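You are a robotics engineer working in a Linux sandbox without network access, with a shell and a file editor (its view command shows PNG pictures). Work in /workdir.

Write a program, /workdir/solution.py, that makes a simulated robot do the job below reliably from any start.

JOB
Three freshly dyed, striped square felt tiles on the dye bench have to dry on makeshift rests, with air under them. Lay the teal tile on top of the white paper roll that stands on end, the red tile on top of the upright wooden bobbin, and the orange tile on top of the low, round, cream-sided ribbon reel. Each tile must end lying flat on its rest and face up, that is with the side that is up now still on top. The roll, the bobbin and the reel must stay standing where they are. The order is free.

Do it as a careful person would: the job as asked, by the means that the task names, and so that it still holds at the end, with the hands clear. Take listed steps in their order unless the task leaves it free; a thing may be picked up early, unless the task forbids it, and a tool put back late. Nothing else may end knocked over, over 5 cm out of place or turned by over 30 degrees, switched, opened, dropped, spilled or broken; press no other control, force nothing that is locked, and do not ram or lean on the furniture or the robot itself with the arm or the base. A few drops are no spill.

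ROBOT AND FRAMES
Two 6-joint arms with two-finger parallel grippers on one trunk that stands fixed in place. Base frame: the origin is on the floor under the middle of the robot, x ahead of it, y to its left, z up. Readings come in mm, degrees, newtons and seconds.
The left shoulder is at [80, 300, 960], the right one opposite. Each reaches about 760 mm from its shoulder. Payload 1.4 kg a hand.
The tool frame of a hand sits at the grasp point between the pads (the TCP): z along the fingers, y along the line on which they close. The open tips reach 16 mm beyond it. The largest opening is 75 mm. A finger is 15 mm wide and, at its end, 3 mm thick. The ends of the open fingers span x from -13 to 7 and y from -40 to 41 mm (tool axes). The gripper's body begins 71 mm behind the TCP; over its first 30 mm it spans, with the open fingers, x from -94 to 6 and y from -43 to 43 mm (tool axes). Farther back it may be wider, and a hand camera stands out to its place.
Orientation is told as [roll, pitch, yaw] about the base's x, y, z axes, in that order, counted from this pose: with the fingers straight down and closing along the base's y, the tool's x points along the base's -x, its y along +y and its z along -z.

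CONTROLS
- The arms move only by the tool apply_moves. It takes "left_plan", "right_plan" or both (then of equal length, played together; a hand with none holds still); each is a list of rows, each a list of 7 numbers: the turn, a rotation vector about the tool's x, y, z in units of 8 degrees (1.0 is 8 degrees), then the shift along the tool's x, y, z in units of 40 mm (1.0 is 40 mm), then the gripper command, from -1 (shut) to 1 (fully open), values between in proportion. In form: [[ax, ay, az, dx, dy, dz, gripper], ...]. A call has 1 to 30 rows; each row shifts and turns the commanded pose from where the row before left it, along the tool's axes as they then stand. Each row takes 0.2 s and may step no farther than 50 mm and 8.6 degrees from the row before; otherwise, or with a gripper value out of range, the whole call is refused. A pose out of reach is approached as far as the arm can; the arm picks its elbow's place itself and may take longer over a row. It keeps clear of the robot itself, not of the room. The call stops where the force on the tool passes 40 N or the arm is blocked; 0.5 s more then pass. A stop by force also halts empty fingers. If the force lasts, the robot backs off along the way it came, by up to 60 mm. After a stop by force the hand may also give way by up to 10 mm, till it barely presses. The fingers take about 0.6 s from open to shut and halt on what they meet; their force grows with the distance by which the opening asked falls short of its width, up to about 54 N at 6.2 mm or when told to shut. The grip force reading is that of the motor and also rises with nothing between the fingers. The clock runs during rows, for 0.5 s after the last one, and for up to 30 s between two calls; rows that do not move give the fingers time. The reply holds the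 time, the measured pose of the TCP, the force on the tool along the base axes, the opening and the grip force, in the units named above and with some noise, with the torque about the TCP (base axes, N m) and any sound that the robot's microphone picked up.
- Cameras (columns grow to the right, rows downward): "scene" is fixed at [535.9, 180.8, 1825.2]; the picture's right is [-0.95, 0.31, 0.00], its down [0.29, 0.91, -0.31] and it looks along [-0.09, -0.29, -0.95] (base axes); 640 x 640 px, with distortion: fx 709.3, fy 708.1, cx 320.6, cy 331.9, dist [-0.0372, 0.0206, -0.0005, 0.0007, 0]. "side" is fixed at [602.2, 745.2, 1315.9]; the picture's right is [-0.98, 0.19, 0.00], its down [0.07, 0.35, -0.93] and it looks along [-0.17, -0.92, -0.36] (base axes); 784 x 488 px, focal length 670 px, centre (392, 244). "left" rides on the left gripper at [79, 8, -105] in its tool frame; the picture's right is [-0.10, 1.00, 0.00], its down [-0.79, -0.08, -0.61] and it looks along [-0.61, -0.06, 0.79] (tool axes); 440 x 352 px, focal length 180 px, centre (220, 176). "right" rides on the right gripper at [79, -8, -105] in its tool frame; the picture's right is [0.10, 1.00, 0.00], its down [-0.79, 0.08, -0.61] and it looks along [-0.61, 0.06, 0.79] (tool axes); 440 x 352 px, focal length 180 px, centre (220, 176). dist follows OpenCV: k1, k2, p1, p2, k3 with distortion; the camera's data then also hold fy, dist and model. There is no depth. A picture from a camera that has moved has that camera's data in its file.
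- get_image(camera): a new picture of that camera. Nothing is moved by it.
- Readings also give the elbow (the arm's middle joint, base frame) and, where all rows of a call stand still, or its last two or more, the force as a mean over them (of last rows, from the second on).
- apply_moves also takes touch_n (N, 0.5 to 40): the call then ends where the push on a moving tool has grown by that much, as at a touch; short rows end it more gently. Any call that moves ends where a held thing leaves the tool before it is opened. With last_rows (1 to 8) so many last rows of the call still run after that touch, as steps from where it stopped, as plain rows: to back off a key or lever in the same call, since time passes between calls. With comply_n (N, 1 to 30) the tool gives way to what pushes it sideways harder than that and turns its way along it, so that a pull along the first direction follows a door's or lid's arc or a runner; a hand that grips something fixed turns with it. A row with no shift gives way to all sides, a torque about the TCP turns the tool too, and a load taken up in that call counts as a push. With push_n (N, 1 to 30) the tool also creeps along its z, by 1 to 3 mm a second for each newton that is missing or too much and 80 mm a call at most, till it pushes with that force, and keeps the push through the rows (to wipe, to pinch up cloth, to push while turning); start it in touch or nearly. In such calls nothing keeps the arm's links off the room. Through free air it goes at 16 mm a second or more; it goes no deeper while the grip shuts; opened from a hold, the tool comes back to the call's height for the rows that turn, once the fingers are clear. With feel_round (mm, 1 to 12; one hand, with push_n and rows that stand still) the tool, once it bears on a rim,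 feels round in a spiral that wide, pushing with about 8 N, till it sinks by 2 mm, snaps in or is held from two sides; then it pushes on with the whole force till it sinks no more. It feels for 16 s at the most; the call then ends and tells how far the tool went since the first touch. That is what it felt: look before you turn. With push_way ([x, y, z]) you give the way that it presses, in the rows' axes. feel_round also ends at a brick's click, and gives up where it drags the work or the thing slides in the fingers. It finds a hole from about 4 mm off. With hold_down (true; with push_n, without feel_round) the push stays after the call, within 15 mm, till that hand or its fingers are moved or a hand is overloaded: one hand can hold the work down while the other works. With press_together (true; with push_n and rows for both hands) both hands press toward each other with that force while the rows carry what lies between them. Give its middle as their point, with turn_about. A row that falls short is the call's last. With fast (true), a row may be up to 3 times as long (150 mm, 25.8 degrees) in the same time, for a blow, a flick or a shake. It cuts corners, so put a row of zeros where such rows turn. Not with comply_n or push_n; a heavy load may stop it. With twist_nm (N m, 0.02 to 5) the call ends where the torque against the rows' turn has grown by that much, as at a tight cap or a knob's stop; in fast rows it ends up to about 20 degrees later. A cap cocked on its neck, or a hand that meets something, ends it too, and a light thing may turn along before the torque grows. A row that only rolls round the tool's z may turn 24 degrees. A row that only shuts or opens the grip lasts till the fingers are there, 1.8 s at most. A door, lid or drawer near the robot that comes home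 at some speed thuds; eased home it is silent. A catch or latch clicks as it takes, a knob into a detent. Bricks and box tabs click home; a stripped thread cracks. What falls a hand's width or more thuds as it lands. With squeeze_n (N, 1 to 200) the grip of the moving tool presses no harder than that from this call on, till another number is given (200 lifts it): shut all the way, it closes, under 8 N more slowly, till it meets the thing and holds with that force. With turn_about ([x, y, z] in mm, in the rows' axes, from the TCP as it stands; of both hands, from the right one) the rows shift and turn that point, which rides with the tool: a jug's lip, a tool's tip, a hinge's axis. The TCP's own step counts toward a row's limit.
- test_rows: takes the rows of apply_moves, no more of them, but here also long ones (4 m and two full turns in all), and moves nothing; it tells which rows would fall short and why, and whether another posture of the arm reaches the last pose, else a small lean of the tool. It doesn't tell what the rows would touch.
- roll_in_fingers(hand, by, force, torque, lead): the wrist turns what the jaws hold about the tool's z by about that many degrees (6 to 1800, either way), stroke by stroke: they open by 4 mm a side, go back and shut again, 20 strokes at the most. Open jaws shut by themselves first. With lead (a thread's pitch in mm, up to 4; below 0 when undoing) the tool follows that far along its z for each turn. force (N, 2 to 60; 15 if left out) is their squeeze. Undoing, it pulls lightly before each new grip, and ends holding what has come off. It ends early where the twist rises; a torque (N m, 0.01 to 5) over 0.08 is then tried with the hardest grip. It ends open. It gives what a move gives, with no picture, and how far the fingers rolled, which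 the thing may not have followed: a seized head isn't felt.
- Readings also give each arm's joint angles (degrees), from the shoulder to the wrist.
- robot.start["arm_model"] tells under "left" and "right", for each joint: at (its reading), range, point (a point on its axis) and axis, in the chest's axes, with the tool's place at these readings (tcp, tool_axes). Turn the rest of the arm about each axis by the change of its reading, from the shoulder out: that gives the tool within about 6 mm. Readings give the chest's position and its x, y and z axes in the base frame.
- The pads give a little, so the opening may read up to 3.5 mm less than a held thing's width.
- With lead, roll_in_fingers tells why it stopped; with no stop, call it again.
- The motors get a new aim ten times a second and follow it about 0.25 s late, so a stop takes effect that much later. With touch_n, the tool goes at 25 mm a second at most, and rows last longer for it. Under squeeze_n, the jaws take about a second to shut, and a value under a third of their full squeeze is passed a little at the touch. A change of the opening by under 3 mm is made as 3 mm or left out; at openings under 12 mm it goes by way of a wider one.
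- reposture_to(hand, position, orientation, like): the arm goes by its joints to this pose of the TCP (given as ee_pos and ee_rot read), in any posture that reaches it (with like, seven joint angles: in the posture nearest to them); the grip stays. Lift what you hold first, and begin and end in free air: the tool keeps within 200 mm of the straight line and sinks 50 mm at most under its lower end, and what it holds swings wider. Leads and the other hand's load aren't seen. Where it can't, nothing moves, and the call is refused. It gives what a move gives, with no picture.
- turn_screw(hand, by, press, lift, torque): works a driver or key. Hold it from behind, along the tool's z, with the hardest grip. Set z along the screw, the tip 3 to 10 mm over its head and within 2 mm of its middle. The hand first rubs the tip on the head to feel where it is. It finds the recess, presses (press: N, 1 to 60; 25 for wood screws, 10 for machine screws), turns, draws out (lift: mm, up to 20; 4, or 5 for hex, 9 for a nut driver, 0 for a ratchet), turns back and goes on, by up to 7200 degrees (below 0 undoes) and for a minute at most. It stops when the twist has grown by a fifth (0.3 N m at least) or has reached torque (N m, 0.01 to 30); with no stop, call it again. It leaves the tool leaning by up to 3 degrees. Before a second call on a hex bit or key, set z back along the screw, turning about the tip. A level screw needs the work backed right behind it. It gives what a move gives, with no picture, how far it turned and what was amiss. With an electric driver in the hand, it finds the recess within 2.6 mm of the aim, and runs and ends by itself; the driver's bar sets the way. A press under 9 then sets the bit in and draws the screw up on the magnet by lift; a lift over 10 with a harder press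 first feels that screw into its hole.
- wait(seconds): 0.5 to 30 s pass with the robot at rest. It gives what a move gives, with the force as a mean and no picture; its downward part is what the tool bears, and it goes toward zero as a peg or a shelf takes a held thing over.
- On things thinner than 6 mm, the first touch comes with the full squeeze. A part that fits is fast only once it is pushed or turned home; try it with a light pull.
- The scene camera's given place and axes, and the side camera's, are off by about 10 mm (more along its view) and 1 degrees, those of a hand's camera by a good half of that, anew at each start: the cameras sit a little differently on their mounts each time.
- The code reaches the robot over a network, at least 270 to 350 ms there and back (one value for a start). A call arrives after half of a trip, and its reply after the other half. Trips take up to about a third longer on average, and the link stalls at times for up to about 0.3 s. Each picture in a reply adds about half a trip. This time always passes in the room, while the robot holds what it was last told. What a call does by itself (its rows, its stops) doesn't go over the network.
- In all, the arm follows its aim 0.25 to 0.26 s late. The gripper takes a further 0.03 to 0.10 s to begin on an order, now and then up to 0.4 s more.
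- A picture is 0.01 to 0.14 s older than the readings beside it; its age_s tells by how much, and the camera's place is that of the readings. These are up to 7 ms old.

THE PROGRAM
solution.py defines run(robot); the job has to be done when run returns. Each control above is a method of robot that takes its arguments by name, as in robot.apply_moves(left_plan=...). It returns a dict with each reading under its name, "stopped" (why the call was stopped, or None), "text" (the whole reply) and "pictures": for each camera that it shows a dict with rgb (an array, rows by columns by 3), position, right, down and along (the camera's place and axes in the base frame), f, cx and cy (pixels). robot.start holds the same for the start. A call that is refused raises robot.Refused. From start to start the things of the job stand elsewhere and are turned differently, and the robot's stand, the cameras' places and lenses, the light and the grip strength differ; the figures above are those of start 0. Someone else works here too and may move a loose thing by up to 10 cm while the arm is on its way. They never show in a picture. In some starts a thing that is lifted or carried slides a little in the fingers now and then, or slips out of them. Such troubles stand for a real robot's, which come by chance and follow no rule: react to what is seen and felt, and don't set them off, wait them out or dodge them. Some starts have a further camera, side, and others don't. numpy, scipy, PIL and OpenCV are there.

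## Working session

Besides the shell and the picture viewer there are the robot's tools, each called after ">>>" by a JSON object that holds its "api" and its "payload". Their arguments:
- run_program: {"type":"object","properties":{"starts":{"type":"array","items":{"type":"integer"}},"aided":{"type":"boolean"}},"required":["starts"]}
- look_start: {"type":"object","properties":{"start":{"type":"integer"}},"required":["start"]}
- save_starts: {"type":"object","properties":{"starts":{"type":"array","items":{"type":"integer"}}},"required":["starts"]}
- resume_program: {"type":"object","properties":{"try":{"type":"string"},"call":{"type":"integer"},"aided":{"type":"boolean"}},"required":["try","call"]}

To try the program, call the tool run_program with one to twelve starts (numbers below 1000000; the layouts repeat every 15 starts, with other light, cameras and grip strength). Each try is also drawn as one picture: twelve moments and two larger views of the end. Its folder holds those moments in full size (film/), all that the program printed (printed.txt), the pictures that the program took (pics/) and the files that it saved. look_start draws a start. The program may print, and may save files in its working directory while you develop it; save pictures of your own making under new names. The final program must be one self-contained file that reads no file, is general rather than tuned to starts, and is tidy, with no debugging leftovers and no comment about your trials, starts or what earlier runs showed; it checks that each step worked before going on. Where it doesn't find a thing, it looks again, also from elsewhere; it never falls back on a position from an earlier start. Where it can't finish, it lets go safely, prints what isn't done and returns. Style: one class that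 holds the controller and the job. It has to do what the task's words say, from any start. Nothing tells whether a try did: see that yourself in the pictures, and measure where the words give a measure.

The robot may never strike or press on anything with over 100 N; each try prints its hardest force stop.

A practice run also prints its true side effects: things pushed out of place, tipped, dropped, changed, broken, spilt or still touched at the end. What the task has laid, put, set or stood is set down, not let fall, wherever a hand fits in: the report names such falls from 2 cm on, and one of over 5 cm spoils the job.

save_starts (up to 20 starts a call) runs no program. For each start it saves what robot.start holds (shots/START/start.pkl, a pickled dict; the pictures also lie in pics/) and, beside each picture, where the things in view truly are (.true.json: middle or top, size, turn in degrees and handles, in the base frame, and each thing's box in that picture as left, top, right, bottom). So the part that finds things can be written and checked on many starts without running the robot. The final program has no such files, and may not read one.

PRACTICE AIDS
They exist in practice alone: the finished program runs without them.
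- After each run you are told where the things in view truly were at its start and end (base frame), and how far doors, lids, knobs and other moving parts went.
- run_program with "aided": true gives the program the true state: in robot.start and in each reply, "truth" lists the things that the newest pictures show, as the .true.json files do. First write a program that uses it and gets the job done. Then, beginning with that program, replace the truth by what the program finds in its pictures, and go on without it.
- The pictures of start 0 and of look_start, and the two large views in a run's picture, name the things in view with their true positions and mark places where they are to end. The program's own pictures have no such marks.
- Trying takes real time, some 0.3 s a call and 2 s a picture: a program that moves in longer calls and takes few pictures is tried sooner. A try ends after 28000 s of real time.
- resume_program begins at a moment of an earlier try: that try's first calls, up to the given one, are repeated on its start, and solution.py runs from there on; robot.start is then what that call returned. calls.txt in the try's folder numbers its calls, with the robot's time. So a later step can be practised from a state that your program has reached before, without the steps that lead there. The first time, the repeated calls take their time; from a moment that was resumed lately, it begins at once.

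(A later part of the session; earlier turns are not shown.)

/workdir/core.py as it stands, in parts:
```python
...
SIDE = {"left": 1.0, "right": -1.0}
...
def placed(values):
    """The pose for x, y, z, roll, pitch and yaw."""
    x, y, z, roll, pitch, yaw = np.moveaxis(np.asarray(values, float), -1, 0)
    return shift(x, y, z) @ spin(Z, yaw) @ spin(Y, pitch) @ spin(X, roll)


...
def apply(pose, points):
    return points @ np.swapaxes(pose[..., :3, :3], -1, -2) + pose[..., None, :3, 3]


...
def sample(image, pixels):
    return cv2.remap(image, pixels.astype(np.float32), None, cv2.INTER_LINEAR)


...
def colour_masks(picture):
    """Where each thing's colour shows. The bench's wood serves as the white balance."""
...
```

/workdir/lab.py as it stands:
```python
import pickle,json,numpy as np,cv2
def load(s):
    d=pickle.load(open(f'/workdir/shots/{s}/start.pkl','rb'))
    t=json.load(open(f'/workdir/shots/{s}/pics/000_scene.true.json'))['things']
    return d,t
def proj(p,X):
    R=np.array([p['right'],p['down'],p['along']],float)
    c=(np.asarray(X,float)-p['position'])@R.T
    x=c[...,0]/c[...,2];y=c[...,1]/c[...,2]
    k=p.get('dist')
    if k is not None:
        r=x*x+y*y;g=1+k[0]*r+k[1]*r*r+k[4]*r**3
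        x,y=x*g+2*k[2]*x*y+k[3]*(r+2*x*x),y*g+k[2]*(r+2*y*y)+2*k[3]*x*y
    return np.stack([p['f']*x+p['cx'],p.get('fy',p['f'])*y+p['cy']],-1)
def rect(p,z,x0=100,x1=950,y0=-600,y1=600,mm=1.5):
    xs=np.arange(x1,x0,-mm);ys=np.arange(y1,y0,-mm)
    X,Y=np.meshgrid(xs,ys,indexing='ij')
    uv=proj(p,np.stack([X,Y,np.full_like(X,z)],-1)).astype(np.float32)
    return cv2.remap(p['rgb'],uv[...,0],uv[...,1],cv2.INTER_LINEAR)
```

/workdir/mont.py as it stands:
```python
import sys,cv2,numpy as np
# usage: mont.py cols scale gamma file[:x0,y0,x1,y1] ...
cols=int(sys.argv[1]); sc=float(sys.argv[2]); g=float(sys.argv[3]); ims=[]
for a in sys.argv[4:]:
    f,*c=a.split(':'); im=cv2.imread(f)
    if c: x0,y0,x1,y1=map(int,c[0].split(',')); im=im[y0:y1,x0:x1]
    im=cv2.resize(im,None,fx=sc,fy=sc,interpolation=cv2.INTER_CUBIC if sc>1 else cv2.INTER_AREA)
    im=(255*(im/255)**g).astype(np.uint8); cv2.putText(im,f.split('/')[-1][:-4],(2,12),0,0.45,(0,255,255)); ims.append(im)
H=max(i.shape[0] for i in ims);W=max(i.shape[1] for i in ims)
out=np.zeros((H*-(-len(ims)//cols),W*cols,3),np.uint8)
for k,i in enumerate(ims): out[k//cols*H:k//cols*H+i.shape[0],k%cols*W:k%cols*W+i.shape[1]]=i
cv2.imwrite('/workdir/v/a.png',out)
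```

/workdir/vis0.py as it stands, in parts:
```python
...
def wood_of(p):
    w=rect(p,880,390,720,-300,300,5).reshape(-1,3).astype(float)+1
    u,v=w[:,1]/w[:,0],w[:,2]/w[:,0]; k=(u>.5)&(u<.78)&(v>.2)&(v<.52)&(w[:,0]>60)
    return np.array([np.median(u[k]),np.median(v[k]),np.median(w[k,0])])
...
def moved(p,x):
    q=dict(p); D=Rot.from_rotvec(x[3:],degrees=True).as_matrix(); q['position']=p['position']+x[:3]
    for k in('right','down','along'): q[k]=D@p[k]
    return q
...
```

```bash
                a = min(c, key=lambda a: norm(a['centre'] - v[:3])); e = v[:3] - a['centre']
                out.append(f"{n[:3]}{'*' * s.is_held(n)} {e[0]:.0f},{e[1]:.0f}" + (f",{e[2]:.0f}" if n in REST_OF and abs(e[2]) > .5 else '') + f" ({s.sighted[n]:.1f})")
            else: out.append(f"{n[:3]}{'*' * s.is_held(n)} @{v[0]:.0f},{v[1]:.0f} ({s.sighted[n]:.1f})")
        dbg(f"  look#{s.robot.n} {''.join(h[0] for h in hands)}", ' '.join(out), f"edge {s.edge():.1f} ({s.sighted['edge']:.1f}) {time.process_time() - t:.1f}s")
        return shots
    def follow(s, hand, path, opening=None, free=True):
        super().follow(hand, path, opening, free)
        dbg(f"    mv#{s.robot.n} {hand[0]} n{len(path)} to", s.tool(hand, path[-1])[:3, 3], 'err', (s.tool(hand) - s.tool(hand, path[-1]))[:3, 3], 'w', s.width[hand], 'F', s.robot.last[hand + '_ft_force'], 'trail', (10 * (s.order[hand] - s.joints[hand])).round())
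    def assume(s, name, values, spread):
        dbg('  assume', name, np.array(values, float)); super().assume(name, values, spread)
    def make_plan(s, *a, **k):
        t = time.process_time(); p = super().make_plan(*a, **k); dbg('PLAN', fmt(p), f'{time.process_time() - t:.1f}s'); return p
    def plan_stroke(s, *a, **k):
        p = super().plan_stroke(*a, **k); dbg('STROKE', *[fmt(x) if isinstance(x, dict) else x for x in p]); return p
    def survey(s):
        super().survey()
        for key in s.slot:
            if key not in THINGS: dbg(key, s.value(key), np.sqrt(np.diag(s.cov))[s.slot[key]])
def fmt(p): return ' '.join(f'{k}={v:.1f}' if isinstance(v, float) else f'{v}' for k, v in p.items())
def run(robot):
    global DBG
    DBG = open('dbg.txt', 'w'); r = Rec(robot); job = Dev(r); t = time.time()
    try: job.run()
    except Exception: dbg(traceback.format_exc()); print('EXC')
    dbg('END time', r.last['time_s'], 'real', round(time.time() - t), 'cpu', round(time.process_time()))
    pickle.dump(r.log, open('log.pkl', 'wb'))
E
cat > /workdir/mk.sh <<'E'
cd /workdir; cat src/p1_head.py src/p2_see.py src/p3_move.py src/p4_job.py > core.py; cat core.py src/dev.py > devsol.py
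if [ "$1" = final ]; then cp core.py solution.py; else cp devsol.py solution.py; fi
E
cd /workdir && sh mk.sh && cat > t3.py <<'E'
from core import *
import kin,lab,time,pickle
np.set_printoptions(precision=1,suppress=True,linewidth=200)
for h in SIDE:
    q=np.array([20,30,100,20,60,40.]); T=links(h,q)[-1]; p,R=kin.fk(h,q); print(abs(T[:3,3]-p).max(),abs(T[:3,:3]-R).max(),solve_arm(h,T))
class R:
    def __init__(s,d): s.start=d
    def get_image(s,camera): return s.start
d,t=lab.load(0); j=TileJob(R(d))
for h in SIDE:
    print([l[:3,3] for l in links(h,PARKED)]); 
    for T in j.lookouts(h): print(solve_arm(h,T),(T@j.mount[h])[:3,3])
S=pickle.load(open('scene_true.pkl','rb')); from vis0 import moved,NAMES
E=[]
for s in range(55):
    d,t=lab.load(s); d['pictures']['scene']=moved(d['pictures']['scene'],S[s]); j=TileJob(R(d)); j.cov[:6,:6]*=1e-4; t0=time.time(); j.look()
    e=[norm(j.value(n)[:2]-a['centre'][:2]) if n in j.known else -1 for n,a in zip(NAMES,t)]; E.append(e)
    if min(e)<0 or max(e)>1.5: print(s,np.array(e),np.array([j.sighted[n] for n in NAMES]),round(time.time()-t0,2))
print(np.median(E,0))
E
python3 t3.py
```

```text
5.684341886080802e-14 3.0531133177191805e-16 [ 20.  30. 100.  20.  60.  40.]
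5.684341886080802e-14 3.0531133177191805e-16 [ 20.  30. 100.  20.  60.  40.]
[array([ -26. ,  268.7, 1199.3]), array([ 209.3,  354.4, 1229. ]), array([ 215.4,  356.6, 1155.3]), array([187.8, 346.5, 985.7])]
[20.6  8.5 80.8 78.8 91.2  5.5] [ 257.6  223.8 1126.5]
[-0.  -6.8 86.2 75.7 90.   0. ] [ 225.   308.8 1152.2]
[ 23.5  17.6  78.1  77.   93.2 -76.7] [ 427.3  275.2 1117.1]
[array([ -26. , -268.7, 1199.3]), array([ 209.3, -354.4, 1229. ]), array([ 215.4, -356.6, 1155.3]), array([ 187.8, -346.5,  985.7])]
[20.6  8.5 80.8 78.8 91.2  5.5] [ 256.8 -223.3 1127.3]
[ 0.  -6.8 86.2 75.7 90.  -0. ] [ 224.2 -308.1 1152.8]
[ 23.5  17.6  78.1  77.   93.2 -76.7] [ 426.6 -275.8 1117.9]
3 [0.2 0.7 0.1 0.1 3.8 0.2] [0.6 1.  1.  0.9 0.8 0.8] 0.53
11 [0.1 0.5 0.3 0.4 3.7 0.1] [1.  1.  0.9 1.  0.6 1. ] 0.48
14 [0.3 0.5 0.3 0.4 3.  0. ] [0.6 1.  1.  0.9 0.7 0.7] 0.47
26 [0.3 0.4 0.2 0.4 2.  0.1] [0.6 1.  1.  1.  0.6 1. ] 0.47
29 [0.3 0.6 0.4 0.4 4.6 0.2] [0.7 1.  1.  0.9 0.8 0.7] 0.44
33 [0.1 0.6 0.2 0.3 5.2 0.4] [0.7 1.  1.  0.9 0.8 1. ] 0.49
36 [0.1 0.5 0.2 0.2 1.9 0.3] [1.  1.  0.9 0.9 1.  0.7] 0.46
44 [0.3 0.7 0.2 0.5 5.5 0.2] [0.8 1.  1.  0.9 0.8 0.9] 0.43
48 [0.1 0.7 0.1 0.3 3.3 0.7] [0.9 1.  1.  0.9 0.8 1. ] 0.48
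[0.1 0.6 0.2 0.3 0.6 0.2]
```

```bash
cd /workdir && cat > t4.py <<'E'
from core import *
import lab,pickle
ims=[]
for s in (3,11,29,33,44):
    d,t=lab.load(s); p=d['pictures']['scene']; m=colour_masks(p); b=t[4]['box']; cx,cy=(b[0]+b[2])//2,(b[1]+b[3])//2
    cr=lambda a:cv2.resize(cv2.getRectSubPix(a,(140,140),(cx,cy)),None,fx=1.8,fy=1.8)
    im=cv2.GaussianBlur(p['rgb'].astype(np.float32),(0,0),.7)+1; g=np.log(im[...,1]/im[...,0]); 
    ims.append(np.vstack([cr((255*(p['rgb'][...,::-1]/255)**.6).astype(np.uint8)),cr((np.dstack([m['pale'],m['wood'],m['orange']])*255).astype(np.uint8)),cr(cv2.applyColorMap(np.clip((g+1.2)*255,0,255).astype(np.uint8),cv2.COLORMAP_JET))]))
cv2.imwrite('v/a.png',np.hstack(ims))
E
python3 t4.py
```

```text
(no output)
```

View /workdir/v/a.png

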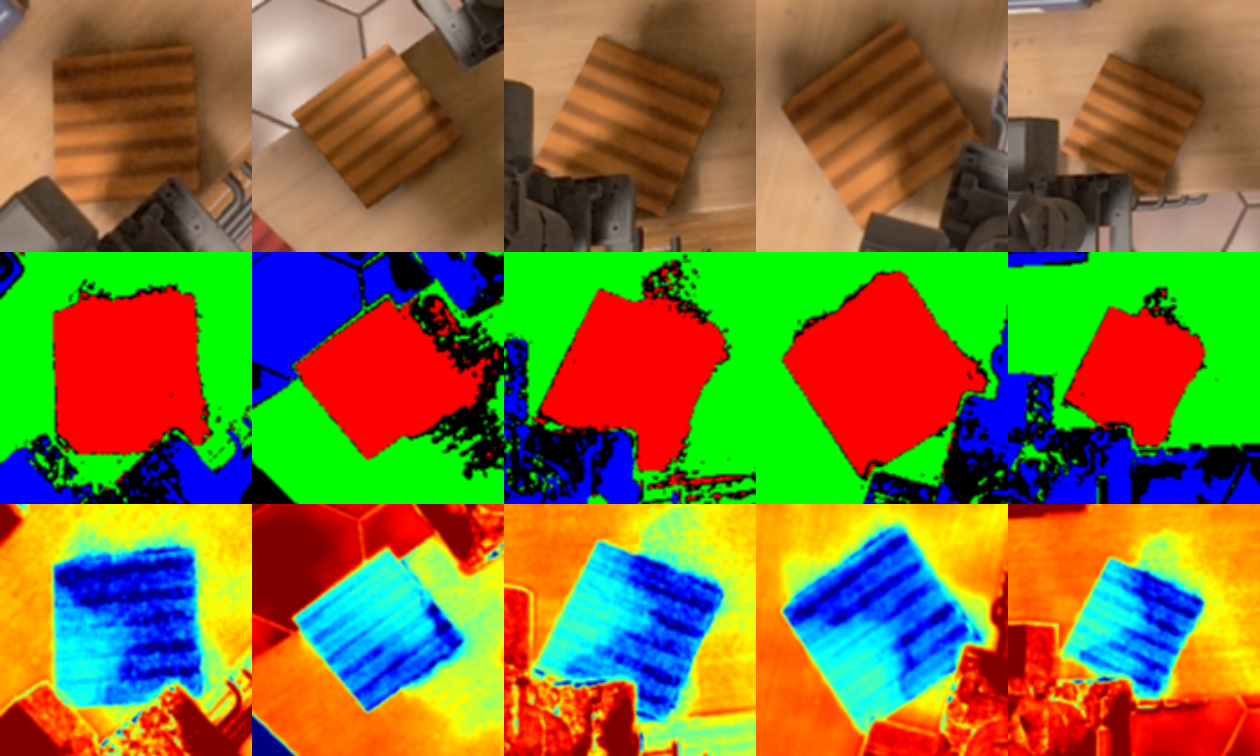

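```bash
cd /workdir && cat > t5.py <<'E'
from core import *
import lab,pickle
from vis0 import moved,wood_of
np.set_printoptions(precision=2,suppress=True,linewidth=200)
S=pickle.load(open('scene_true.pkl','rb'))
D={k:[] for k in('wood','orange','red','fing')}
for s in range(55):
    d,t=lab.load(s); p=moved(d['pictures']['scene'],S[s]); w=wood_of(p); im=cv2.GaussianBlur(p['rgb'].astype(np.float32),(0,0),.7)+1
    f=lambda c,w:np.c_[np.log(c[:,1]/c[:,0]/w[0]),np.log(c[:,2]/c[:,0]/w[1]),c.max(1)/w[2]]
    g=np.mgrid[-90:90:3,-90:90:3,3:4].reshape(3,-1).T
    for i,n in((4,'orange'),(2,'red')):
        T=placed([*t[i]['centre'],0,0,t[i]['yaw']]); P=apply(T,g); c=sample(im,lab.proj(p,P)[None])[0]; m=abs(g[:,:2]).max(1); F=f(c+1e-3,w)
        D[n].append(F[(m<50)&(F[:,0]<-.05)]); D['wood'].append(F[(m>60)&(m<75)&(P[:,0]>390)&(F[:,0]<.12)&(F[:,0]>-.6)])
    for h in SIDE:
        p=d['pictures'][h]; im=cv2.GaussianBlur(p['rgb'].astype(np.float32),(0,0),.7)+1
        D['fing'].append(f(np.r_[im[200:230,135:150].reshape(-1,3),im[200:230,290:305].reshape(-1,3)],w))
for k,v in D.items():
    v=np.concatenate(v); print(k)
    for a,b in((0,.15),(.15,.25),(.25,.35),(.35,.5),(.5,.7),(.7,.9),(.9,2)):
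        m=(v[:,2]>a)&(v[:,2]<=b)
        if m.sum()>20: print('  ',a,b,m.sum(),np.percentile(v[m,0],[2,20,50,80,98]),np.percentile(v[m,1],[2,20,50,80,98]))
E
python3 t5.py
```

```text
wood
   0 0.15 239 [-0.39 -0.09  0.03  0.09  0.12] [-0.61 -0.14  0.21  0.36  0.48]
   0.15 0.25 180 [-0.4  -0.13  0.03  0.1   0.12] [-1.01 -0.3   0.14  0.31  0.41]
   0.25 0.35 2423 [-0.3  -0.22 -0.18 -0.14  0.02] [-1.07 -0.78 -0.61 -0.42  0.1 ]
   0.35 0.5 6901 [-0.2  -0.15 -0.12 -0.09 -0.04] [-0.74 -0.51 -0.37 -0.25 -0.06]
   0.5 0.7 6359 [-0.1  -0.06 -0.04 -0.01  0.03] [-0.29 -0.15 -0.06  0.01  0.14]
   0.7 0.9 7042 [-0.05 -0.03 -0.01  0.02  0.06] [-0.11 -0.03  0.04  0.11  0.21]
   0.9 2 40709 [-0.03 -0.    0.01  0.04  0.08] [-0.08 -0.01  0.05  0.12  0.23]
orange
   0 0.15 86 [-0.96 -0.35 -0.25 -0.11 -0.07] [-1.73 -0.65 -0.29 -0.01  0.26]
   0.15 0.25 2368 [-0.99 -0.82 -0.73 -0.63 -0.19] [-2.52 -2.2  -1.94 -1.6  -0.24]
   0.25 0.35 9573 [-0.77 -0.65 -0.58 -0.52 -0.42] [-2.5  -2.11 -1.8  -1.52 -1.04]
   0.35 0.5 18610 [-0.61 -0.52 -0.47 -0.43 -0.36] [-2.16 -1.71 -1.5  -1.3  -0.99]
   0.5 0.7 14170 [-0.47 -0.42 -0.39 -0.36 -0.33] [-1.62 -1.34 -1.16 -1.01 -0.8 ]
   0.7 0.9 7709 [-0.41 -0.38 -0.36 -0.33 -0.3 ] [-1.26 -1.07 -0.94 -0.84 -0.7 ]
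   0.9 2 5714 [-0.38 -0.34 -0.32 -0.29 -0.26] [-1.05 -0.9  -0.8  -0.71 -0.61]
red
   0.15 0.25 282 [-1.99 -1.59 -1.43 -1.31 -1.15] [-1.99 -1.52 -1.29 -1.07 -0.8 ]
   0.25 0.35 1925 [-1.65 -1.4  -1.26 -1.14 -1.  ] [-1.6  -1.27 -1.07 -0.91 -0.71]
   0.35 0.5 8689 [-1.41 -1.21 -1.08 -0.96 -0.85] [-1.29 -1.   -0.82 -0.64 -0.47]
   0.5 0.7 20993 [-1.18 -1.04 -0.95 -0.87 -0.79] [-0.96 -0.73 -0.59 -0.48 -0.36]
   0.7 0.9 17764 [-1.07 -0.99 -0.93 -0.88 -0.83] [-0.78 -0.64 -0.55 -0.48 -0.4 ]
   0.9 2 10240 [-1.02 -0.97 -0.93 -0.9  -0.85] [-0.72 -0.59 -0.53 -0.48 -0.42]
fing
   0 0.15 2148 [-0.4  -0.1  -0.01  0.06  0.22] [-0.78 -0.16  0.03  0.17  0.46]
   0.15 0.25 18764 [-0.22 -0.05  0.04  0.16  0.35] [-0.45 -0.07  0.14  0.41  0.84]
   0.25 0.35 17994 [0.02 0.18 0.27 0.34 0.44] [0.19 0.51 0.69 0.81 0.99]
   0.35 0.5 38174 [0.14 0.27 0.32 0.36 0.42] [0.45 0.69 0.78 0.85 0.96]
   0.5 0.7 20971 [0.1  0.28 0.32 0.35 0.41] [0.34 0.7  0.78 0.86 0.95]
   0.7 0.9 817 [-0.49 -0.17  0.23  0.29  0.34] [-1.23 -0.44  0.67  0.69  0.87]
   0.9 2 132 [-0.19 -0.04  0.02  0.29  0.31] [-0.64 -0.18  0.02  0.61  0.64]
```

>>> {"api": "run_program", "payload": {"starts": [0,6,8], "aided": true}}

```text
start 0: the program ran to its end; ended at 55 s after 27 calls; force stops 0; side effects: none; picture: runs/011_start0/film.png
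truly, at the start (base frame, mm): felted coaster middle [450.0, -217.0, 883.0], turned -99.0 degrees; spare till roll middle [693.0, -109.0, 905.0], turned 25.0 degrees; felted coaster middle [437.0, -53.0, 883.0], turned -100.0 degrees; wooden bobbin middle [613.0, -121.0, 915.0], turned -160.0 degrees; felted coaster middle [443.0, 116.0, 883.0], turned 133.0 degrees; ribbon reel middle [594.0, 90.0, 893.0], turned -145.0 degrees; wool skein middle [460.0, 450.0, 900.0], turned 90.0 degrees; wool skein middle [525.0, 450.0, 900.0], turned 90.0 degrees; sponge middle [470.0, -550.0, 896.0]; indigo vat start key middle [606.0, 275.0, 929.0], slid to -0.0 (shut 0.0, open 6.0); dye bench undyed drawer middle [580.0, 300.0, 743.0], slid to 0.0 (shut 0.0, open 328.0); indigo vat power switch middle [605.0, 470.0, 929.0], turned to -12.0 degrees (shut -12.0, open 12.0); drying cabinet door middle [587.0, -425.0, 1093.0], turned to 0.0 degrees (shut 0.0, open 105.0); dye bench indigo drawer middle [580.0, 300.0, 618.0], slid to 0.0 (shut 0.0, open 328.0); indigo vat middle [720.0, 370.0, 965.0], turned -90.0 degrees
truly, at the end (base frame, mm): felted coaster middle [450.0, -217.0, 883.0], turned -99.0 degrees; spare till roll middle [693.0, -109.0, 905.0], turned 25.0 degrees; felted coaster middle [437.0, -53.0, 883.0], turned -100.0 degrees; wooden bobbin middle [613.0, -121.0, 915.0], turned -160.0 degrees; felted coaster middle [443.0, 116.0, 883.0], turned 133.0 degrees; ribbon reel middle [594.0, 90.0, 893.0], turned -145.0 degrees; sponge middle [470.0, -550.0, 896.0]; drying cabinet door middle [587.0, -425.0, 1093.0], turned to 0.0 degrees (shut 0.0, open 105.0); indigo vat start key middle [606.0, 275.0, 929.0], slid to -0.0 (shut 0.0, open 6.0)
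truly, parts that move: indigo vat start key slides from 0 (shut) to 6 (open) mm: -0 at the start, -0 to -0 on the way, -0 at the end; dye bench undyed drawer slides from 0 (shut) to 328 (open) mm: 0 at the start, 0 to 0 on the way, 0 at the end; indigo vat power switch turns from -12 (shut) to 12 (open) degrees: -12 at the start, -12 to -12 on the way, -12 at the end; drying cabinet door turns from 0 (shut) to 105 (open) degrees: 0 at the start, 0 to 0 on the way, 0 at the end; dye bench indigo drawer slides from 0 (shut) to 328 (open) mm: 0 at the start, 0 to 0 on the way, 0 at the end; indigo vat lid turns from 0 (shut) to 95 (open) degrees: -0 at the start, -0 to -0 on the way, -0 at the end; drying cabinet start key slides from 0 (shut) to 6 (open) mm: -0 at the start, -0 to -0 on the way, -0 at the end; drying cabinet power switch turns from -12 (shut) to 12 (open) degrees: -12 at the start, -12 to -12 on the way, -12 at the end
solution.py:919: RuntimeWarning: invalid value encountered in sqrt
  if key not in THINGS: dbg(key, s.value(key), np.sqrt(np.diag(s.cov))[s.slot[key]])

start 6: the program ran to its end; ended at 56 s after 27 calls; force stops 0; side effects: none; picture: runs/011_start6/film.png
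truly, at the start (base frame, mm): felted coaster middle [450.0, -312.0, 883.0], turned -104.0 degrees; spare till roll middle [674.0, -224.0, 905.0], turned -80.0 degrees; felted coaster middle [534.0, -137.0, 883.0], turned 115.0 degrees; wooden bobbin middle [592.0, -260.0, 915.0], turned 178.0 degrees; felted coaster middle [473.0, 157.0, 883.0], turned -173.0 degrees; ribbon reel middle [706.0, -20.0, 893.0], turned -15.0 degrees; wool skein middle [460.0, 350.0, 900.0], turned 90.0 degrees; sponge middle [470.0, -650.0, 896.0]; wool skein middle [525.0, 350.0, 900.0], turned 90.0 degrees; indigo vat power switch middle [605.0, 370.0, 929.0], turned to -12.0 degrees (shut -12.0, open 12.0); dye bench undyed drawer middle [580.0, 200.0, 743.0], slid to 0.0 (shut 0.0, open 328.0); indigo vat start key middle [606.0, 175.0, 929.0], slid to -0.0 (shut 0.0, open 6.0); drying cabinet door middle [587.0, -525.0, 1093.0], turned to 0.0 degrees (shut 0.0, open 105.0); dye bench indigo drawer middle [580.0, 200.0, 618.0], slid to 0.0 (shut 0.0, open 328.0); indigo vat middle [720.0, 270.0, 965.0], turned -90.0 degrees
truly, at the end (base frame, mm): felted coaster middle [450.0, -312.0, 883.0], turned -104.0 degrees; spare till roll middle [674.0, -224.0, 905.0], turned -80.0 degrees; felted coaster middle [534.0, -137.0, 883.0], turned 115.0 degrees; wooden bobbin middle [592.0, -260.0, 915.0], turned 178.0 degrees; felted coaster middle [473.0, 157.0, 883.0], turned -173.0 degrees; ribbon reel middle [706.0, -20.0, 893.0], turned -15.0 degrees; wool skein middle [460.0, 350.0, 900.0], turned 90.0 degrees; wool skein middle [525.0, 350.0, 900.0], turned 90.0 degrees; sponge middle [470.0, -650.0, 896.0]; indigo vat power switch middle [605.0, 370.0, 929.0], turned to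 -12.0 degrees (shut -12.0, open 12.0); drying cabinet door middle [587.0, -525.0, 1093.0], turned to 0.0 degrees (shut 0.0, open 105.0)
truly, parts that move: indigo vat power switch turns from -12 (shut) to 12 (open) degrees: -12 at the start, -12 to -12 on the way, -12 at the end; dye bench undyed drawer slides from 0 (shut) to 328 (open) mm: 0 at the start, 0 to 0 on the way, 0 at the end; indigo vat start key slides from 0 (shut) to 6 (open) mm: -0 at the start, -0 to -0 on the way, -0 at the end; drying cabinet door turns from 0 (shut) to 105 (open) degrees: 0 at the start, 0 to 0 on the way, 0 at the end; dye bench indigo drawer slides from 0 (shut) to 328 (open) mm: 0 at the start, 0 to 0 on the way, 0 at the end; indigo vat lid turns from 0 (shut) to 95 (open) degrees: -0 at the start, -0 to -0 on the way, -0 at the end
solution.py:919: RuntimeWarning: invalid value encountered in sqrt
  if key not in THINGS: dbg(key, s.value(key), np.sqrt(np.diag(s.cov))[s.slot[key]])

start 8: the program ran to its end; ended at 54 s after 27 calls; force stops 0; side effects: none; picture: runs/011_start8/film.png
truly, at the start (base frame, mm): felted coaster middle [439.0, -290.0, 883.0], turned -71.0 degrees; spare till roll middle [633.0, -178.0, 905.0], turned -108.0 degrees; felted coaster middle [479.0, -73.0, 883.0], turned 51.0 degrees; wooden bobbin middle [596.0, -25.0, 915.0], turned 178.0 degrees; felted coaster middle [392.0, 259.0, 883.0], turned -179.0 degrees; ribbon reel middle [641.0, 102.0, 893.0], turned 45.0 degrees; sponge middle [420.0, -550.0, 896.0]; wool skein middle [410.0, 450.0, 900.0], turned 90.0 degrees; wool skein middle [475.0, 450.0, 900.0], turned 90.0 degrees; indigo vat start key middle [556.0, 275.0, 929.0], slid to -0.0 (shut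 0.0, open 6.0); dye bench undyed drawer middle [530.0, 300.0, 743.0], slid to 0.0 (shut 0.0, open 328.0); indigo vat power switch middle [555.0, 470.0, 929.0], turned to -12.0 degrees (shut -12.0, open 12.0); dye bench indigo drawer middle [530.0, 300.0, 618.0], slid to 0.0 (shut 0.0, open 328.0); drying cabinet door middle [537.0, -425.0, 1093.0], turned to 0.0 degrees (shut 0.0, open 105.0); indigo vat middle [670.0, 370.0, 965.0], turned -90.0 degrees; indigo vat lid middle [699.0, 370.0, 1057.0], turned to -0.0 degrees (shut 0.0, open 95.0)
truly, at the end (base frame, mm): felted coaster middle [439.0, -290.0, 883.0], turned -71.0 degrees; spare till roll middle [633.0, -178.0, 905.0], turned -108.0 degrees; felted coaster middle [479.0, -73.0, 883.0], turned 51.0 degrees; wooden bobbin middle [596.0, -25.0, 915.0], turned 178.0 degrees; felted coaster middle [392.0, 259.0, 883.0], turned -179.0 degrees; ribbon reel middle [641.0, 102.0, 893.0], turned 45.0 degrees; wool skein middle [410.0, 450.0, 900.0], turned 90.0 degrees; wool skein middle [475.0, 450.0, 900.0], turned 90.0 degrees; sponge middle [420.0, -550.0, 896.0]; indigo vat start key middle [556.0, 275.0, 929.0], slid to -0.0 (shut 0.0, open 6.0); drying cabinet door middle [537.0, -425.0, 1093.0], turned to 0.0 degrees (shut 0.0, open 105.0); indigo vat power switch middle [555.0, 470.0, 929.0], turned to -12.0 degrees (shut -12.0, open 12.0); dye bench undyed drawer middle [530.0, 300.0, 743.0], slid to 0.0 (shut 0.0, open 328.0)
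truly, parts that move: indigo vat start key slides from 0 (shut) to 6 (open) mm: -0 at the start, -0 to -0 on the way, -0 at the end; dye bench undyed drawer slides from 0 (shut) to 328 (open) mm: 0 at the start, 0 to 0 on the way, 0 at the end; indigo vat power switch turns from -12 (shut) to 12 (open) degrees: -12 at the start, -12 to -12 on the way, -12 at the end; dye bench indigo drawer slides from 0 (shut) to 328 (open) mm: 0 at the start, 0 to 0 on the way, 0 at the end; drying cabinet door turns from 0 (shut) to 105 (open) degrees: 0 at the start, 0 to 0 on the way, 0 at the end; indigo vat lid turns from 0 (shut) to 95 (open) degrees: -0 at the start, -0 to -0 on the way, -0 at the end; drying cabinet start key slides from 0 (shut) to 6 (open) mm: -0 at the start, -0 to -0 on the way, -0 at the end; drying cabinet power switch turns from -12 (shut) to 12 (open) degrees: -12 at the start, -12 to -12 on the way, -12 at the end
solution.py:919: RuntimeWarning: invalid value encountered in sqrt
  if key not in THINGS: dbg(key, s.value(key), np.sqrt(np.diag(s.cov))[s.slot[key]])
```

```bash
cd /workdir && cat runs/011_start0/dbg.txt; grep -v "mv#" runs/011_start6/dbg.txt | tail -n +7;  grep -v "mv#" runs/011_start8/dbg.txt | tail -n +7; ls runs/011_start0/pics | grep png | tr '\n' ' '
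```

```text
  !! 1 None {"left joints allow a turn about the tool's z of": [120.0, -120.0]}
    mv#1 l n5 to [290.2 299.7 994.8] err [ 0.  -0.4  0.7] w 74.9 F [1.0, -0.2, -1.7] trail [-0. -8. -1. -0. -0. -0.]
  !! 3 None {"left joints allow a turn about the tool's z of": [130.0, -130.0]}
    mv#3 l n7 to [187.8 346.5 985.7] err [ 1.  -0.1 -0.6] w 74.9 F [1.9, -1.4, 0.1] trail [-4. -5.  3.  0. -3.  0.]
  !! 4 None {"right joints allow a turn about the tool's z of": [120.0, -120.0]}
    mv#4 r n5 to [ 290.9 -299.2  994.4] err [-1.5  0.3 -0.2] w 74.9 F [-1.0, 0.1, -2.2] trail [-0. -3. -8.  3. -0.  1.]
  !! 6 None {"right joints allow a turn about the tool's z of": [130.0, -130.0]}
    mv#6 r n7 to [ 187.8 -346.5  985.7] err [ 0.5 -0.1  0.5] w 74.9 F [2.2, 1.0, 1.8] trail [-1. -1.  4. -2. -2.  1.]
  assume orange [450. 110. 883.   0.   0.  42.]
  assume teal [ 457.5 -222.5  883.     0.     0.    -6. ]
  assume red [445.  -57.5 883.    0.    0.  -12. ]
  assume reel [602.5  85.  906.    0.    0.    0. ]
  assume roll [ 700.  -112.5  930.     0.     0.     0. ]
  assume bobbin [ 622.5 -130.   950.     0.     0.     0. ]
  look#7  ora 8,-8 (0.9) tea 8,-7 (1.0) red 8,-7 (1.0) ree 7,-7 (1.0) rol 7,-7 (1.0) bob 7,-7 (0.9) edge 0.0 (0.0) 0.6s
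  !! 8 None {"left joints allow a turn about the tool's z of": [130.0, -110.0]}
    mv#8 l n11 to [ 350.  190. 1040.] err [-0.3  1.1 -0.8] w 74.9 F [-4.9, 3.2, -3.7] trail [ 3.  5. -5.  2.  2.  3.]
  look#10 l ora 6,-5 (0.8) tea 5,-5 (1.0) red 5,-5 (0.9) ree 5,-4 (1.0) rol 5,-5 (1.0) bob 5,-5 (1.0) edge 0.0 (0.0) 1.1s
  !! 11 None {"left joints allow a turn about the tool's z of": [120.0, -120.0]}
    mv#11 l n7 to [ 342.9  297.6 1089.3] err [-0.1 -0.2  0.2] w 74.9 F [5.3, -1.8, 3.8] trail [-3. -6.  4. -3. -3. -1.]
  look#13 l ora 5,-4 (0.9) tea 5,-4 (1.0) red 5,-4 (0.9) ree 4,-4 (1.0) rol 4,-4 (1.0) bob 4,-5 (0.9) edge 0.0 (0.0) 1.1s
  !! 14 None {"left joints allow a turn about the tool's z of": [40.0, -200.0]}
    mv#14 l n21 to [ 415.6  198.  1007.3] err [ 0.3  0.2 -0.4] w 74.9 F [-6.0, 2.0, -3.4] trail [ 3.  3. -1. -0.  2. -4.]
  look#16 l ora 3,0 (0.8) tea 1,-0 (1.0) red 2,0 (0.9) ree 2,0 (1.0) rol 1,-1 (1.0) bob 1,-1 (1.0) edge 0.0 (0.0) 1.2s
  assume edge [382.5   0.  880.    0.    0.    0. ]
  !! 17 None {"left joints allow a turn about the tool's z of": [130.0, -130.0]}
    mv#17 l n24 to [185.1 352.3 992.4] err [-0.7 -1.2  0.5] w 74.9 F [-0.7, -2.5, -1.9] trail [-5.  0.  2.  1. -2. -1.]
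  !! 18 None {"right joints allow a turn about the tool's z of": [110.0, -130.0]}
    mv#18 r n11 to [ 350. -190. 1040.] err [-0.1 -1.4  0.6] w 74.9 F [-5.0, -2.7, -5.7] trail [ 4.  4. -3. -0.  2.  1.]
  look#20 r ora 2,1 (0.9) tea 1,1 (1.0) red 1,2 (1.0) ree 1,2 (1.0) rol 1,1 (1.0) bob 1,1 (0.9) edge 381.2 (0.8) 1.1s
  !! 21 None {"right joints allow a turn about the tool's z of": [120.0, -120.0]}
    mv#21 r n7 to [ 344.6 -300.8 1087.6] err [ 0.6 -0.2 -0.7] w 74.9 F [3.8, 0.6, 4.2] trail [-1. -6.  6. -3. -2. -0.]
  look#23 r ora 2,0 (0.9) tea 1,1 (1.0) red 1,2 (1.0) ree 0,2 (1.0) rol 1,2 (1.0) bob 1,1 (0.9) edge 380.9 (0.8) 1.3s
  !! 24 None {"right joints allow a turn about the tool's z of": [200.0, -40.0]}
    mv#24 r n21 to [ 421.  -195.7 1006.6] err [ 0.4 -0.2  2.7] w 74.9 F [-4.1, -1.8, -1.5] trail [ 3.  5.  1. -0.  2. -3.]
  look#26 r ora 1,0 (0.9) tea 0,0 (1.0) red 0,1 (1.0) ree -0,2 (1.0) rol 0,1 (1.0) bob -0,1 (0.9) edge 380.2 (0.6) 1.2s
  !! 27 None {"right joints allow a turn about the tool's z of": [130.0, -130.0]}
    mv#27 r n24 to [ 191.  -347.7  983.2] err [-1.9  0.9  0.1] w 74.9 F [2.3, 1.8, 2.1] trail [-2. -1.  3. -2. -3.  2.]
scene [ 7.  11.9  5.9  0.4  0.1  0. ] [3.8 3.2 1.  0.2 0.2 0.1]
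edge [380.2   0.  880.   -0.    0.    0. ] [1.9 0.  0.  nan 0.  nan]
('left', 'offset') [ 0.5 -0.3 -0.2  0.6  1.7  0.1] [0.5 0.5 0.6 0.6 0.4 0.8]
('left', 'play') [-0.   0.   0.   0.3  0.2  0.2] [0.4 0.4 0.4 0.4 0.4 0.4]
('left', 'tool') [-1.2  1.4 -4.4 -1.  -0.1 -1.3] [2.3 2.1 2.8 0.6 0.6 1. ]
('left', 'mount') [-3.5 -6.4  4.4  0.4 -0.1 -0.6] [1.3 1.2 1.7 0.5 0.5 0.4]
('right', 'offset') [-0.   0.6 -0.  -0.1 -0.4 -0.2] [0.5 0.5 0.6 0.6 0.5 0.8]
('right', 'play') [-0.   0.2  0.  -0.1 -0.1 -0. ] [0.4 0.4 0.4 0.4 0.4 0.4]
('right', 'tool') [-2.1 -1.3  0.9 -0.1 -0.6 -1.4] [3.4 3.2 3.2 0.7 0.6 1. ]
('right', 'mount') [-0.4  0.1  1.3 -0.   0.  -0. ] [2.7 2.7 3.3 0.5 0.5 0.5]
END time 54.5 real 70 cpu 9
  assume red [ 507.5 -142.5  883.     0.     0.    24. ]
  assume reel [677.5 -27.5 906.    0.    0.    0. ]
  assume roll [ 647.5 -230.   930.     0.     0.     0. ]
  assume bobbin [ 565. -265.  950.    0.    0.    0.]
  look#7  ora -25,-10 (1.0) tea -23,-9 (1.0) red -24,-9 (0.9) ree -25,-9 (1.0) rol -24,-8 (1.0) bob -22,-7 (1.0) edge 0.0 (0.0) 0.5s
  !! 8 None {"left joints allow a turn about the tool's z of": [130.0, -110.0]}
  look#10 l ora -11,-9 (1.0) tea -12,-9 (1.0) red -11,-9 (0.9) ree -12,-10 (0.9) rol -12,-9 (1.0) bob -11,-8 (1.0) edge 0.0 (0.0) 1.1s
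  !! 11 None {"left joints allow a turn about the tool's z of": [120.0, -120.0]}
  look#13 l ora -13,-6 (1.0) tea -14,-6 (1.0) red -13,-6 (0.9) ree -13,-7 (0.9) rol -14,-6 (1.0) bob -13,-5 (1.0) edge 0.0 (0.0) 1.1s
  !! 14 None {"left joints allow a turn about the tool's z of": [40.0, -200.0]}
  look#16 l ora -11,-5 (0.9) tea -12,-5 (1.0) red -12,-5 (1.0) ree -12,-5 (0.9) rol -13,-5 (1.0) bob -12,-4 (1.0) edge 0.0 (0.0) 1.2s
  assume edge [367.5   0.  880.    0.    0.    0. ]
  !! 17 None {"left joints allow a turn about the tool's z of": [130.0, -130.0]}
  !! 18 None {"right joints allow a turn about the tool's z of": [110.0, -130.0]}
  look#20 r ora -11,-4 (1.0) tea -11,-4 (1.0) red -11,-4 (0.9) ree -11,-4 (0.9) rol -11,-4 (1.0) bob -11,-4 (1.0) edge 369.5 (0.6) 1.1s
  !! 21 None {"right joints allow a turn about the tool's z of": [120.0, -120.0]}
  look#23 r ora -9,-3 (1.0) tea -9,-3 (1.0) red -9,-3 (0.9) ree -9,-3 (0.9) rol -9,-3 (1.0) bob -8,-2 (1.0) edge 372.0 (0.6) 1.1s
  !! 24 None {"right joints allow a turn about the tool's z of": [200.0, -40.0]}
  look#26 r ora -5,-0 (1.0) tea -5,-0 (1.0) red -5,-0 (0.9) ree -5,-0 (0.9) rol -5,-0 (1.0) bob -5,0 (0.9) edge 375.7 (0.5) 1.2s
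  !! 27 None {"right joints allow a turn about the tool's z of": [130.0, -130.0]}
scene [ 4.5 -6.3 -4.7 -0.8  0.8  0. ] [3.6 3.3 1.1 0.1 0.2 0.1]
edge [375.7   0.  880.    0.    0.   -0. ] [1.9 0.  0.  nan 0.  nan]
('left', 'offset') [-0.7  0.5  0.1  1.6 -0.8 -0.2] [0.5 0.5 0.6 0.6 0.4 0.8]
('left', 'play') [-0.2  0.  -0.1  0.1 -0.4  0.1] [0.4 0.4 0.4 0.4 0.4 0.4]
('left', 'tool') [-1.7  1.3 -7.9  0.7 -0.4  2.1] [2.3 2.1 2.9 0.6 0.6 1. ]
('left', 'mount') [ -0.5 -10.2  -0.8   0.7  -0.1   0.2] [1.3 1.2 1.8 0.5 0.4 0.4]
('right', 'offset') [ 0.6 -1.1  0.3  0.1 -0.   0.1] [0.5 0.5 0.6 0.6 0.4 0.8]
('right', 'play') [ 0.2 -0.   0.2  0.1  0.1  0.1] [0.4 0.4 0.4 0.4 0.4 0.4]
('right', 'tool') [ 2.5  2.4  1.  -0.   0.1  1. ] [3.4 3.3 3.1 0.6 0.6 1. ]
('right', 'mount') [ 0.7 -0.7  0.   0.1  0.   0. ] [2.7 2.7 3.3 0.5 0.5 0.5]
END time 55.9 real 73 cpu 9
  assume red [485.  -72.5 883.    0.    0.  -42. ]
  assume reel [642.5 102.5 906.    0.    0.    0. ]
  assume roll [ 637.5 -177.5  930.     0.     0.     0. ]
  assume bobbin [597.5 -22.5 950.    0.    0.    0. ]
  look#7  ora 3,-3 (1.0) tea 4,-3 (0.6) red 3,-2 (0.9) ree 3,0 (0.9) rol 4,-1 (1.0) bob 3,1 (0.9) edge 0.0 (0.0) 0.5s
  !! 8 None {"left joints allow a turn about the tool's z of": [130.0, -110.0]}
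  look#10 l ora -2,2 (0.8) tea -3,-1 (0.8) red -3,1 (0.9) ree -1,2 (0.9) rol -2,0 (0.9) bob -2,2 (0.9) edge 0.0 (0.0) 1.1s
  !! 11 None {"left joints allow a turn about the tool's z of": [120.0, -120.0]}
  look#13 l ora -4,0 (0.9) tea -5,-3 (0.6) red -5,-1 (0.9) ree -3,0 (0.9) rol -3,-1 (0.9) bob -3,1 (1.0) edge 0.0 (0.0) 1.1s
  !! 14 None {"left joints allow a turn about the tool's z of": [40.0, -200.0]}
  assume bobbin [377.5 197.5 950.    0.    0.    0. ]
  assume bobbin [377.5 197.5 950.    0.    0.    0. ]
  look#16 l ora 0,-3 (0.8) tea -2,-5 (0.6) red -1,-3 (0.9) ree 1,-3 (0.9) rol 0,-4 (0.9) bob -219,221 (0.4) edge 0.0 (0.0) 1.4s
  assume edge [325.   0. 880.   0.   0.   0.]
  !! 17 None {"left joints allow a turn about the tool's z of": [130.0, -130.0]}
  !! 18 None {"right joints allow a turn about the tool's z of": [110.0, -130.0]}
  assume bobbin [592.5 -25.  950.    0.    0.    0. ]
  look#20 r ora -1,-1 (1.0) tea -3,-5 (0.9) red -2,-3 (0.9) ree -0,-2 (0.9) rol -1,-4 (1.0) bob -1,-2 (0.9) edge 326.2 (0.3) 1.2s
  !! 21 None {"right joints allow a turn about the tool's z of": [120.0, -120.0]}
  look#23 r ora -2,-2 (1.0) tea -4,-5 (1.0) red -3,-3 (0.9) ree -1,-3 (0.9) rol -2,-4 (1.0) bob -2,-2 (0.9) edge 325.4 (0.5) 1.1s
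  !! 24 None {"right joints allow a turn about the tool's z of": [200.0, -40.0]}
  look#26 r ora -3,0 (1.0) tea -5,-2 (1.0) red -4,-1 (0.6) ree -2,-0 (0.9) rol -3,-1 (0.9) bob -3,1 (0.9) edge 324.4 (0.3) 1.1s
  !! 27 None {"right joints allow a turn about the tool's z of": [130.0, -130.0]}
scene [ 10.1   0.2 -17.8   0.3  -1.    0.8] [3.9 3.1 1.3 0.1 0.2 0.1]
edge [324.4   0.  880.    0.    0.   -0. ] [1.8 0.  0.  nan 0.  nan]
('left', 'offset') [-0.4 -1.7 -0.3  1.3 -0.9  0.2] [0.5 0.5 0.6 0.6 0.4 0.8]
('left', 'play') [-0.  -0.4 -0.1  0.1 -0.3  0.2] [0.4 0.4 0.4 0.4 0.4 0.4]
('left', 'tool') [ 0.1  0.9 -8.6  0.3 -1.  -2.4] [2.3 2.1 2.8 0.6 0.6 1. ]
('left', 'mount') [-4.4 -7.4 24.2  0.3 -0.  -1.4] [1.3 1.2 1.7 0.5 0.5 0.4]
('right', 'offset') [-1.6  1.1  0.7  1.  -1.8  0.3] [0.5 0.5 0.6 0.6 0.4 0.8]
('right', 'play') [-0.4  0.1  0.2  0.  -0.5 -0. ] [0.4 0.4 0.4 0.4 0.4 0.4]
('right', 'tool') [-0.2  6.7 -1.9 -0.7 -0.1  2.7] [3.4 3.2 3.1 0.6 0.6 1. ]
('right', 'mount') [ 1.8  0.7 -1.6 -0.1  0.1  0.1] [2.7 2.7 3.3 0.5 0.5 0.5]
END time 54.2 real 72 cpu 9
000_left.png 000_right.png 000_scene.png 000_side.png 008_scene.png 010_scene.png 011_left.png 013_scene.png 014_left.png 017_scene.png 018_left.png 022_scene.png 023_right.png 025_scene.png 026_right.png 029_scene.png 030_right.png 
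```

```bash
cd /workdir/runs && python3 ../mont.py 3 1 0.8 011_start8/pics/{011_left,014_left,018_left}.png 011_start0/pics/{023_right,026_right,030_right}.png
```

```text
(no output)
```

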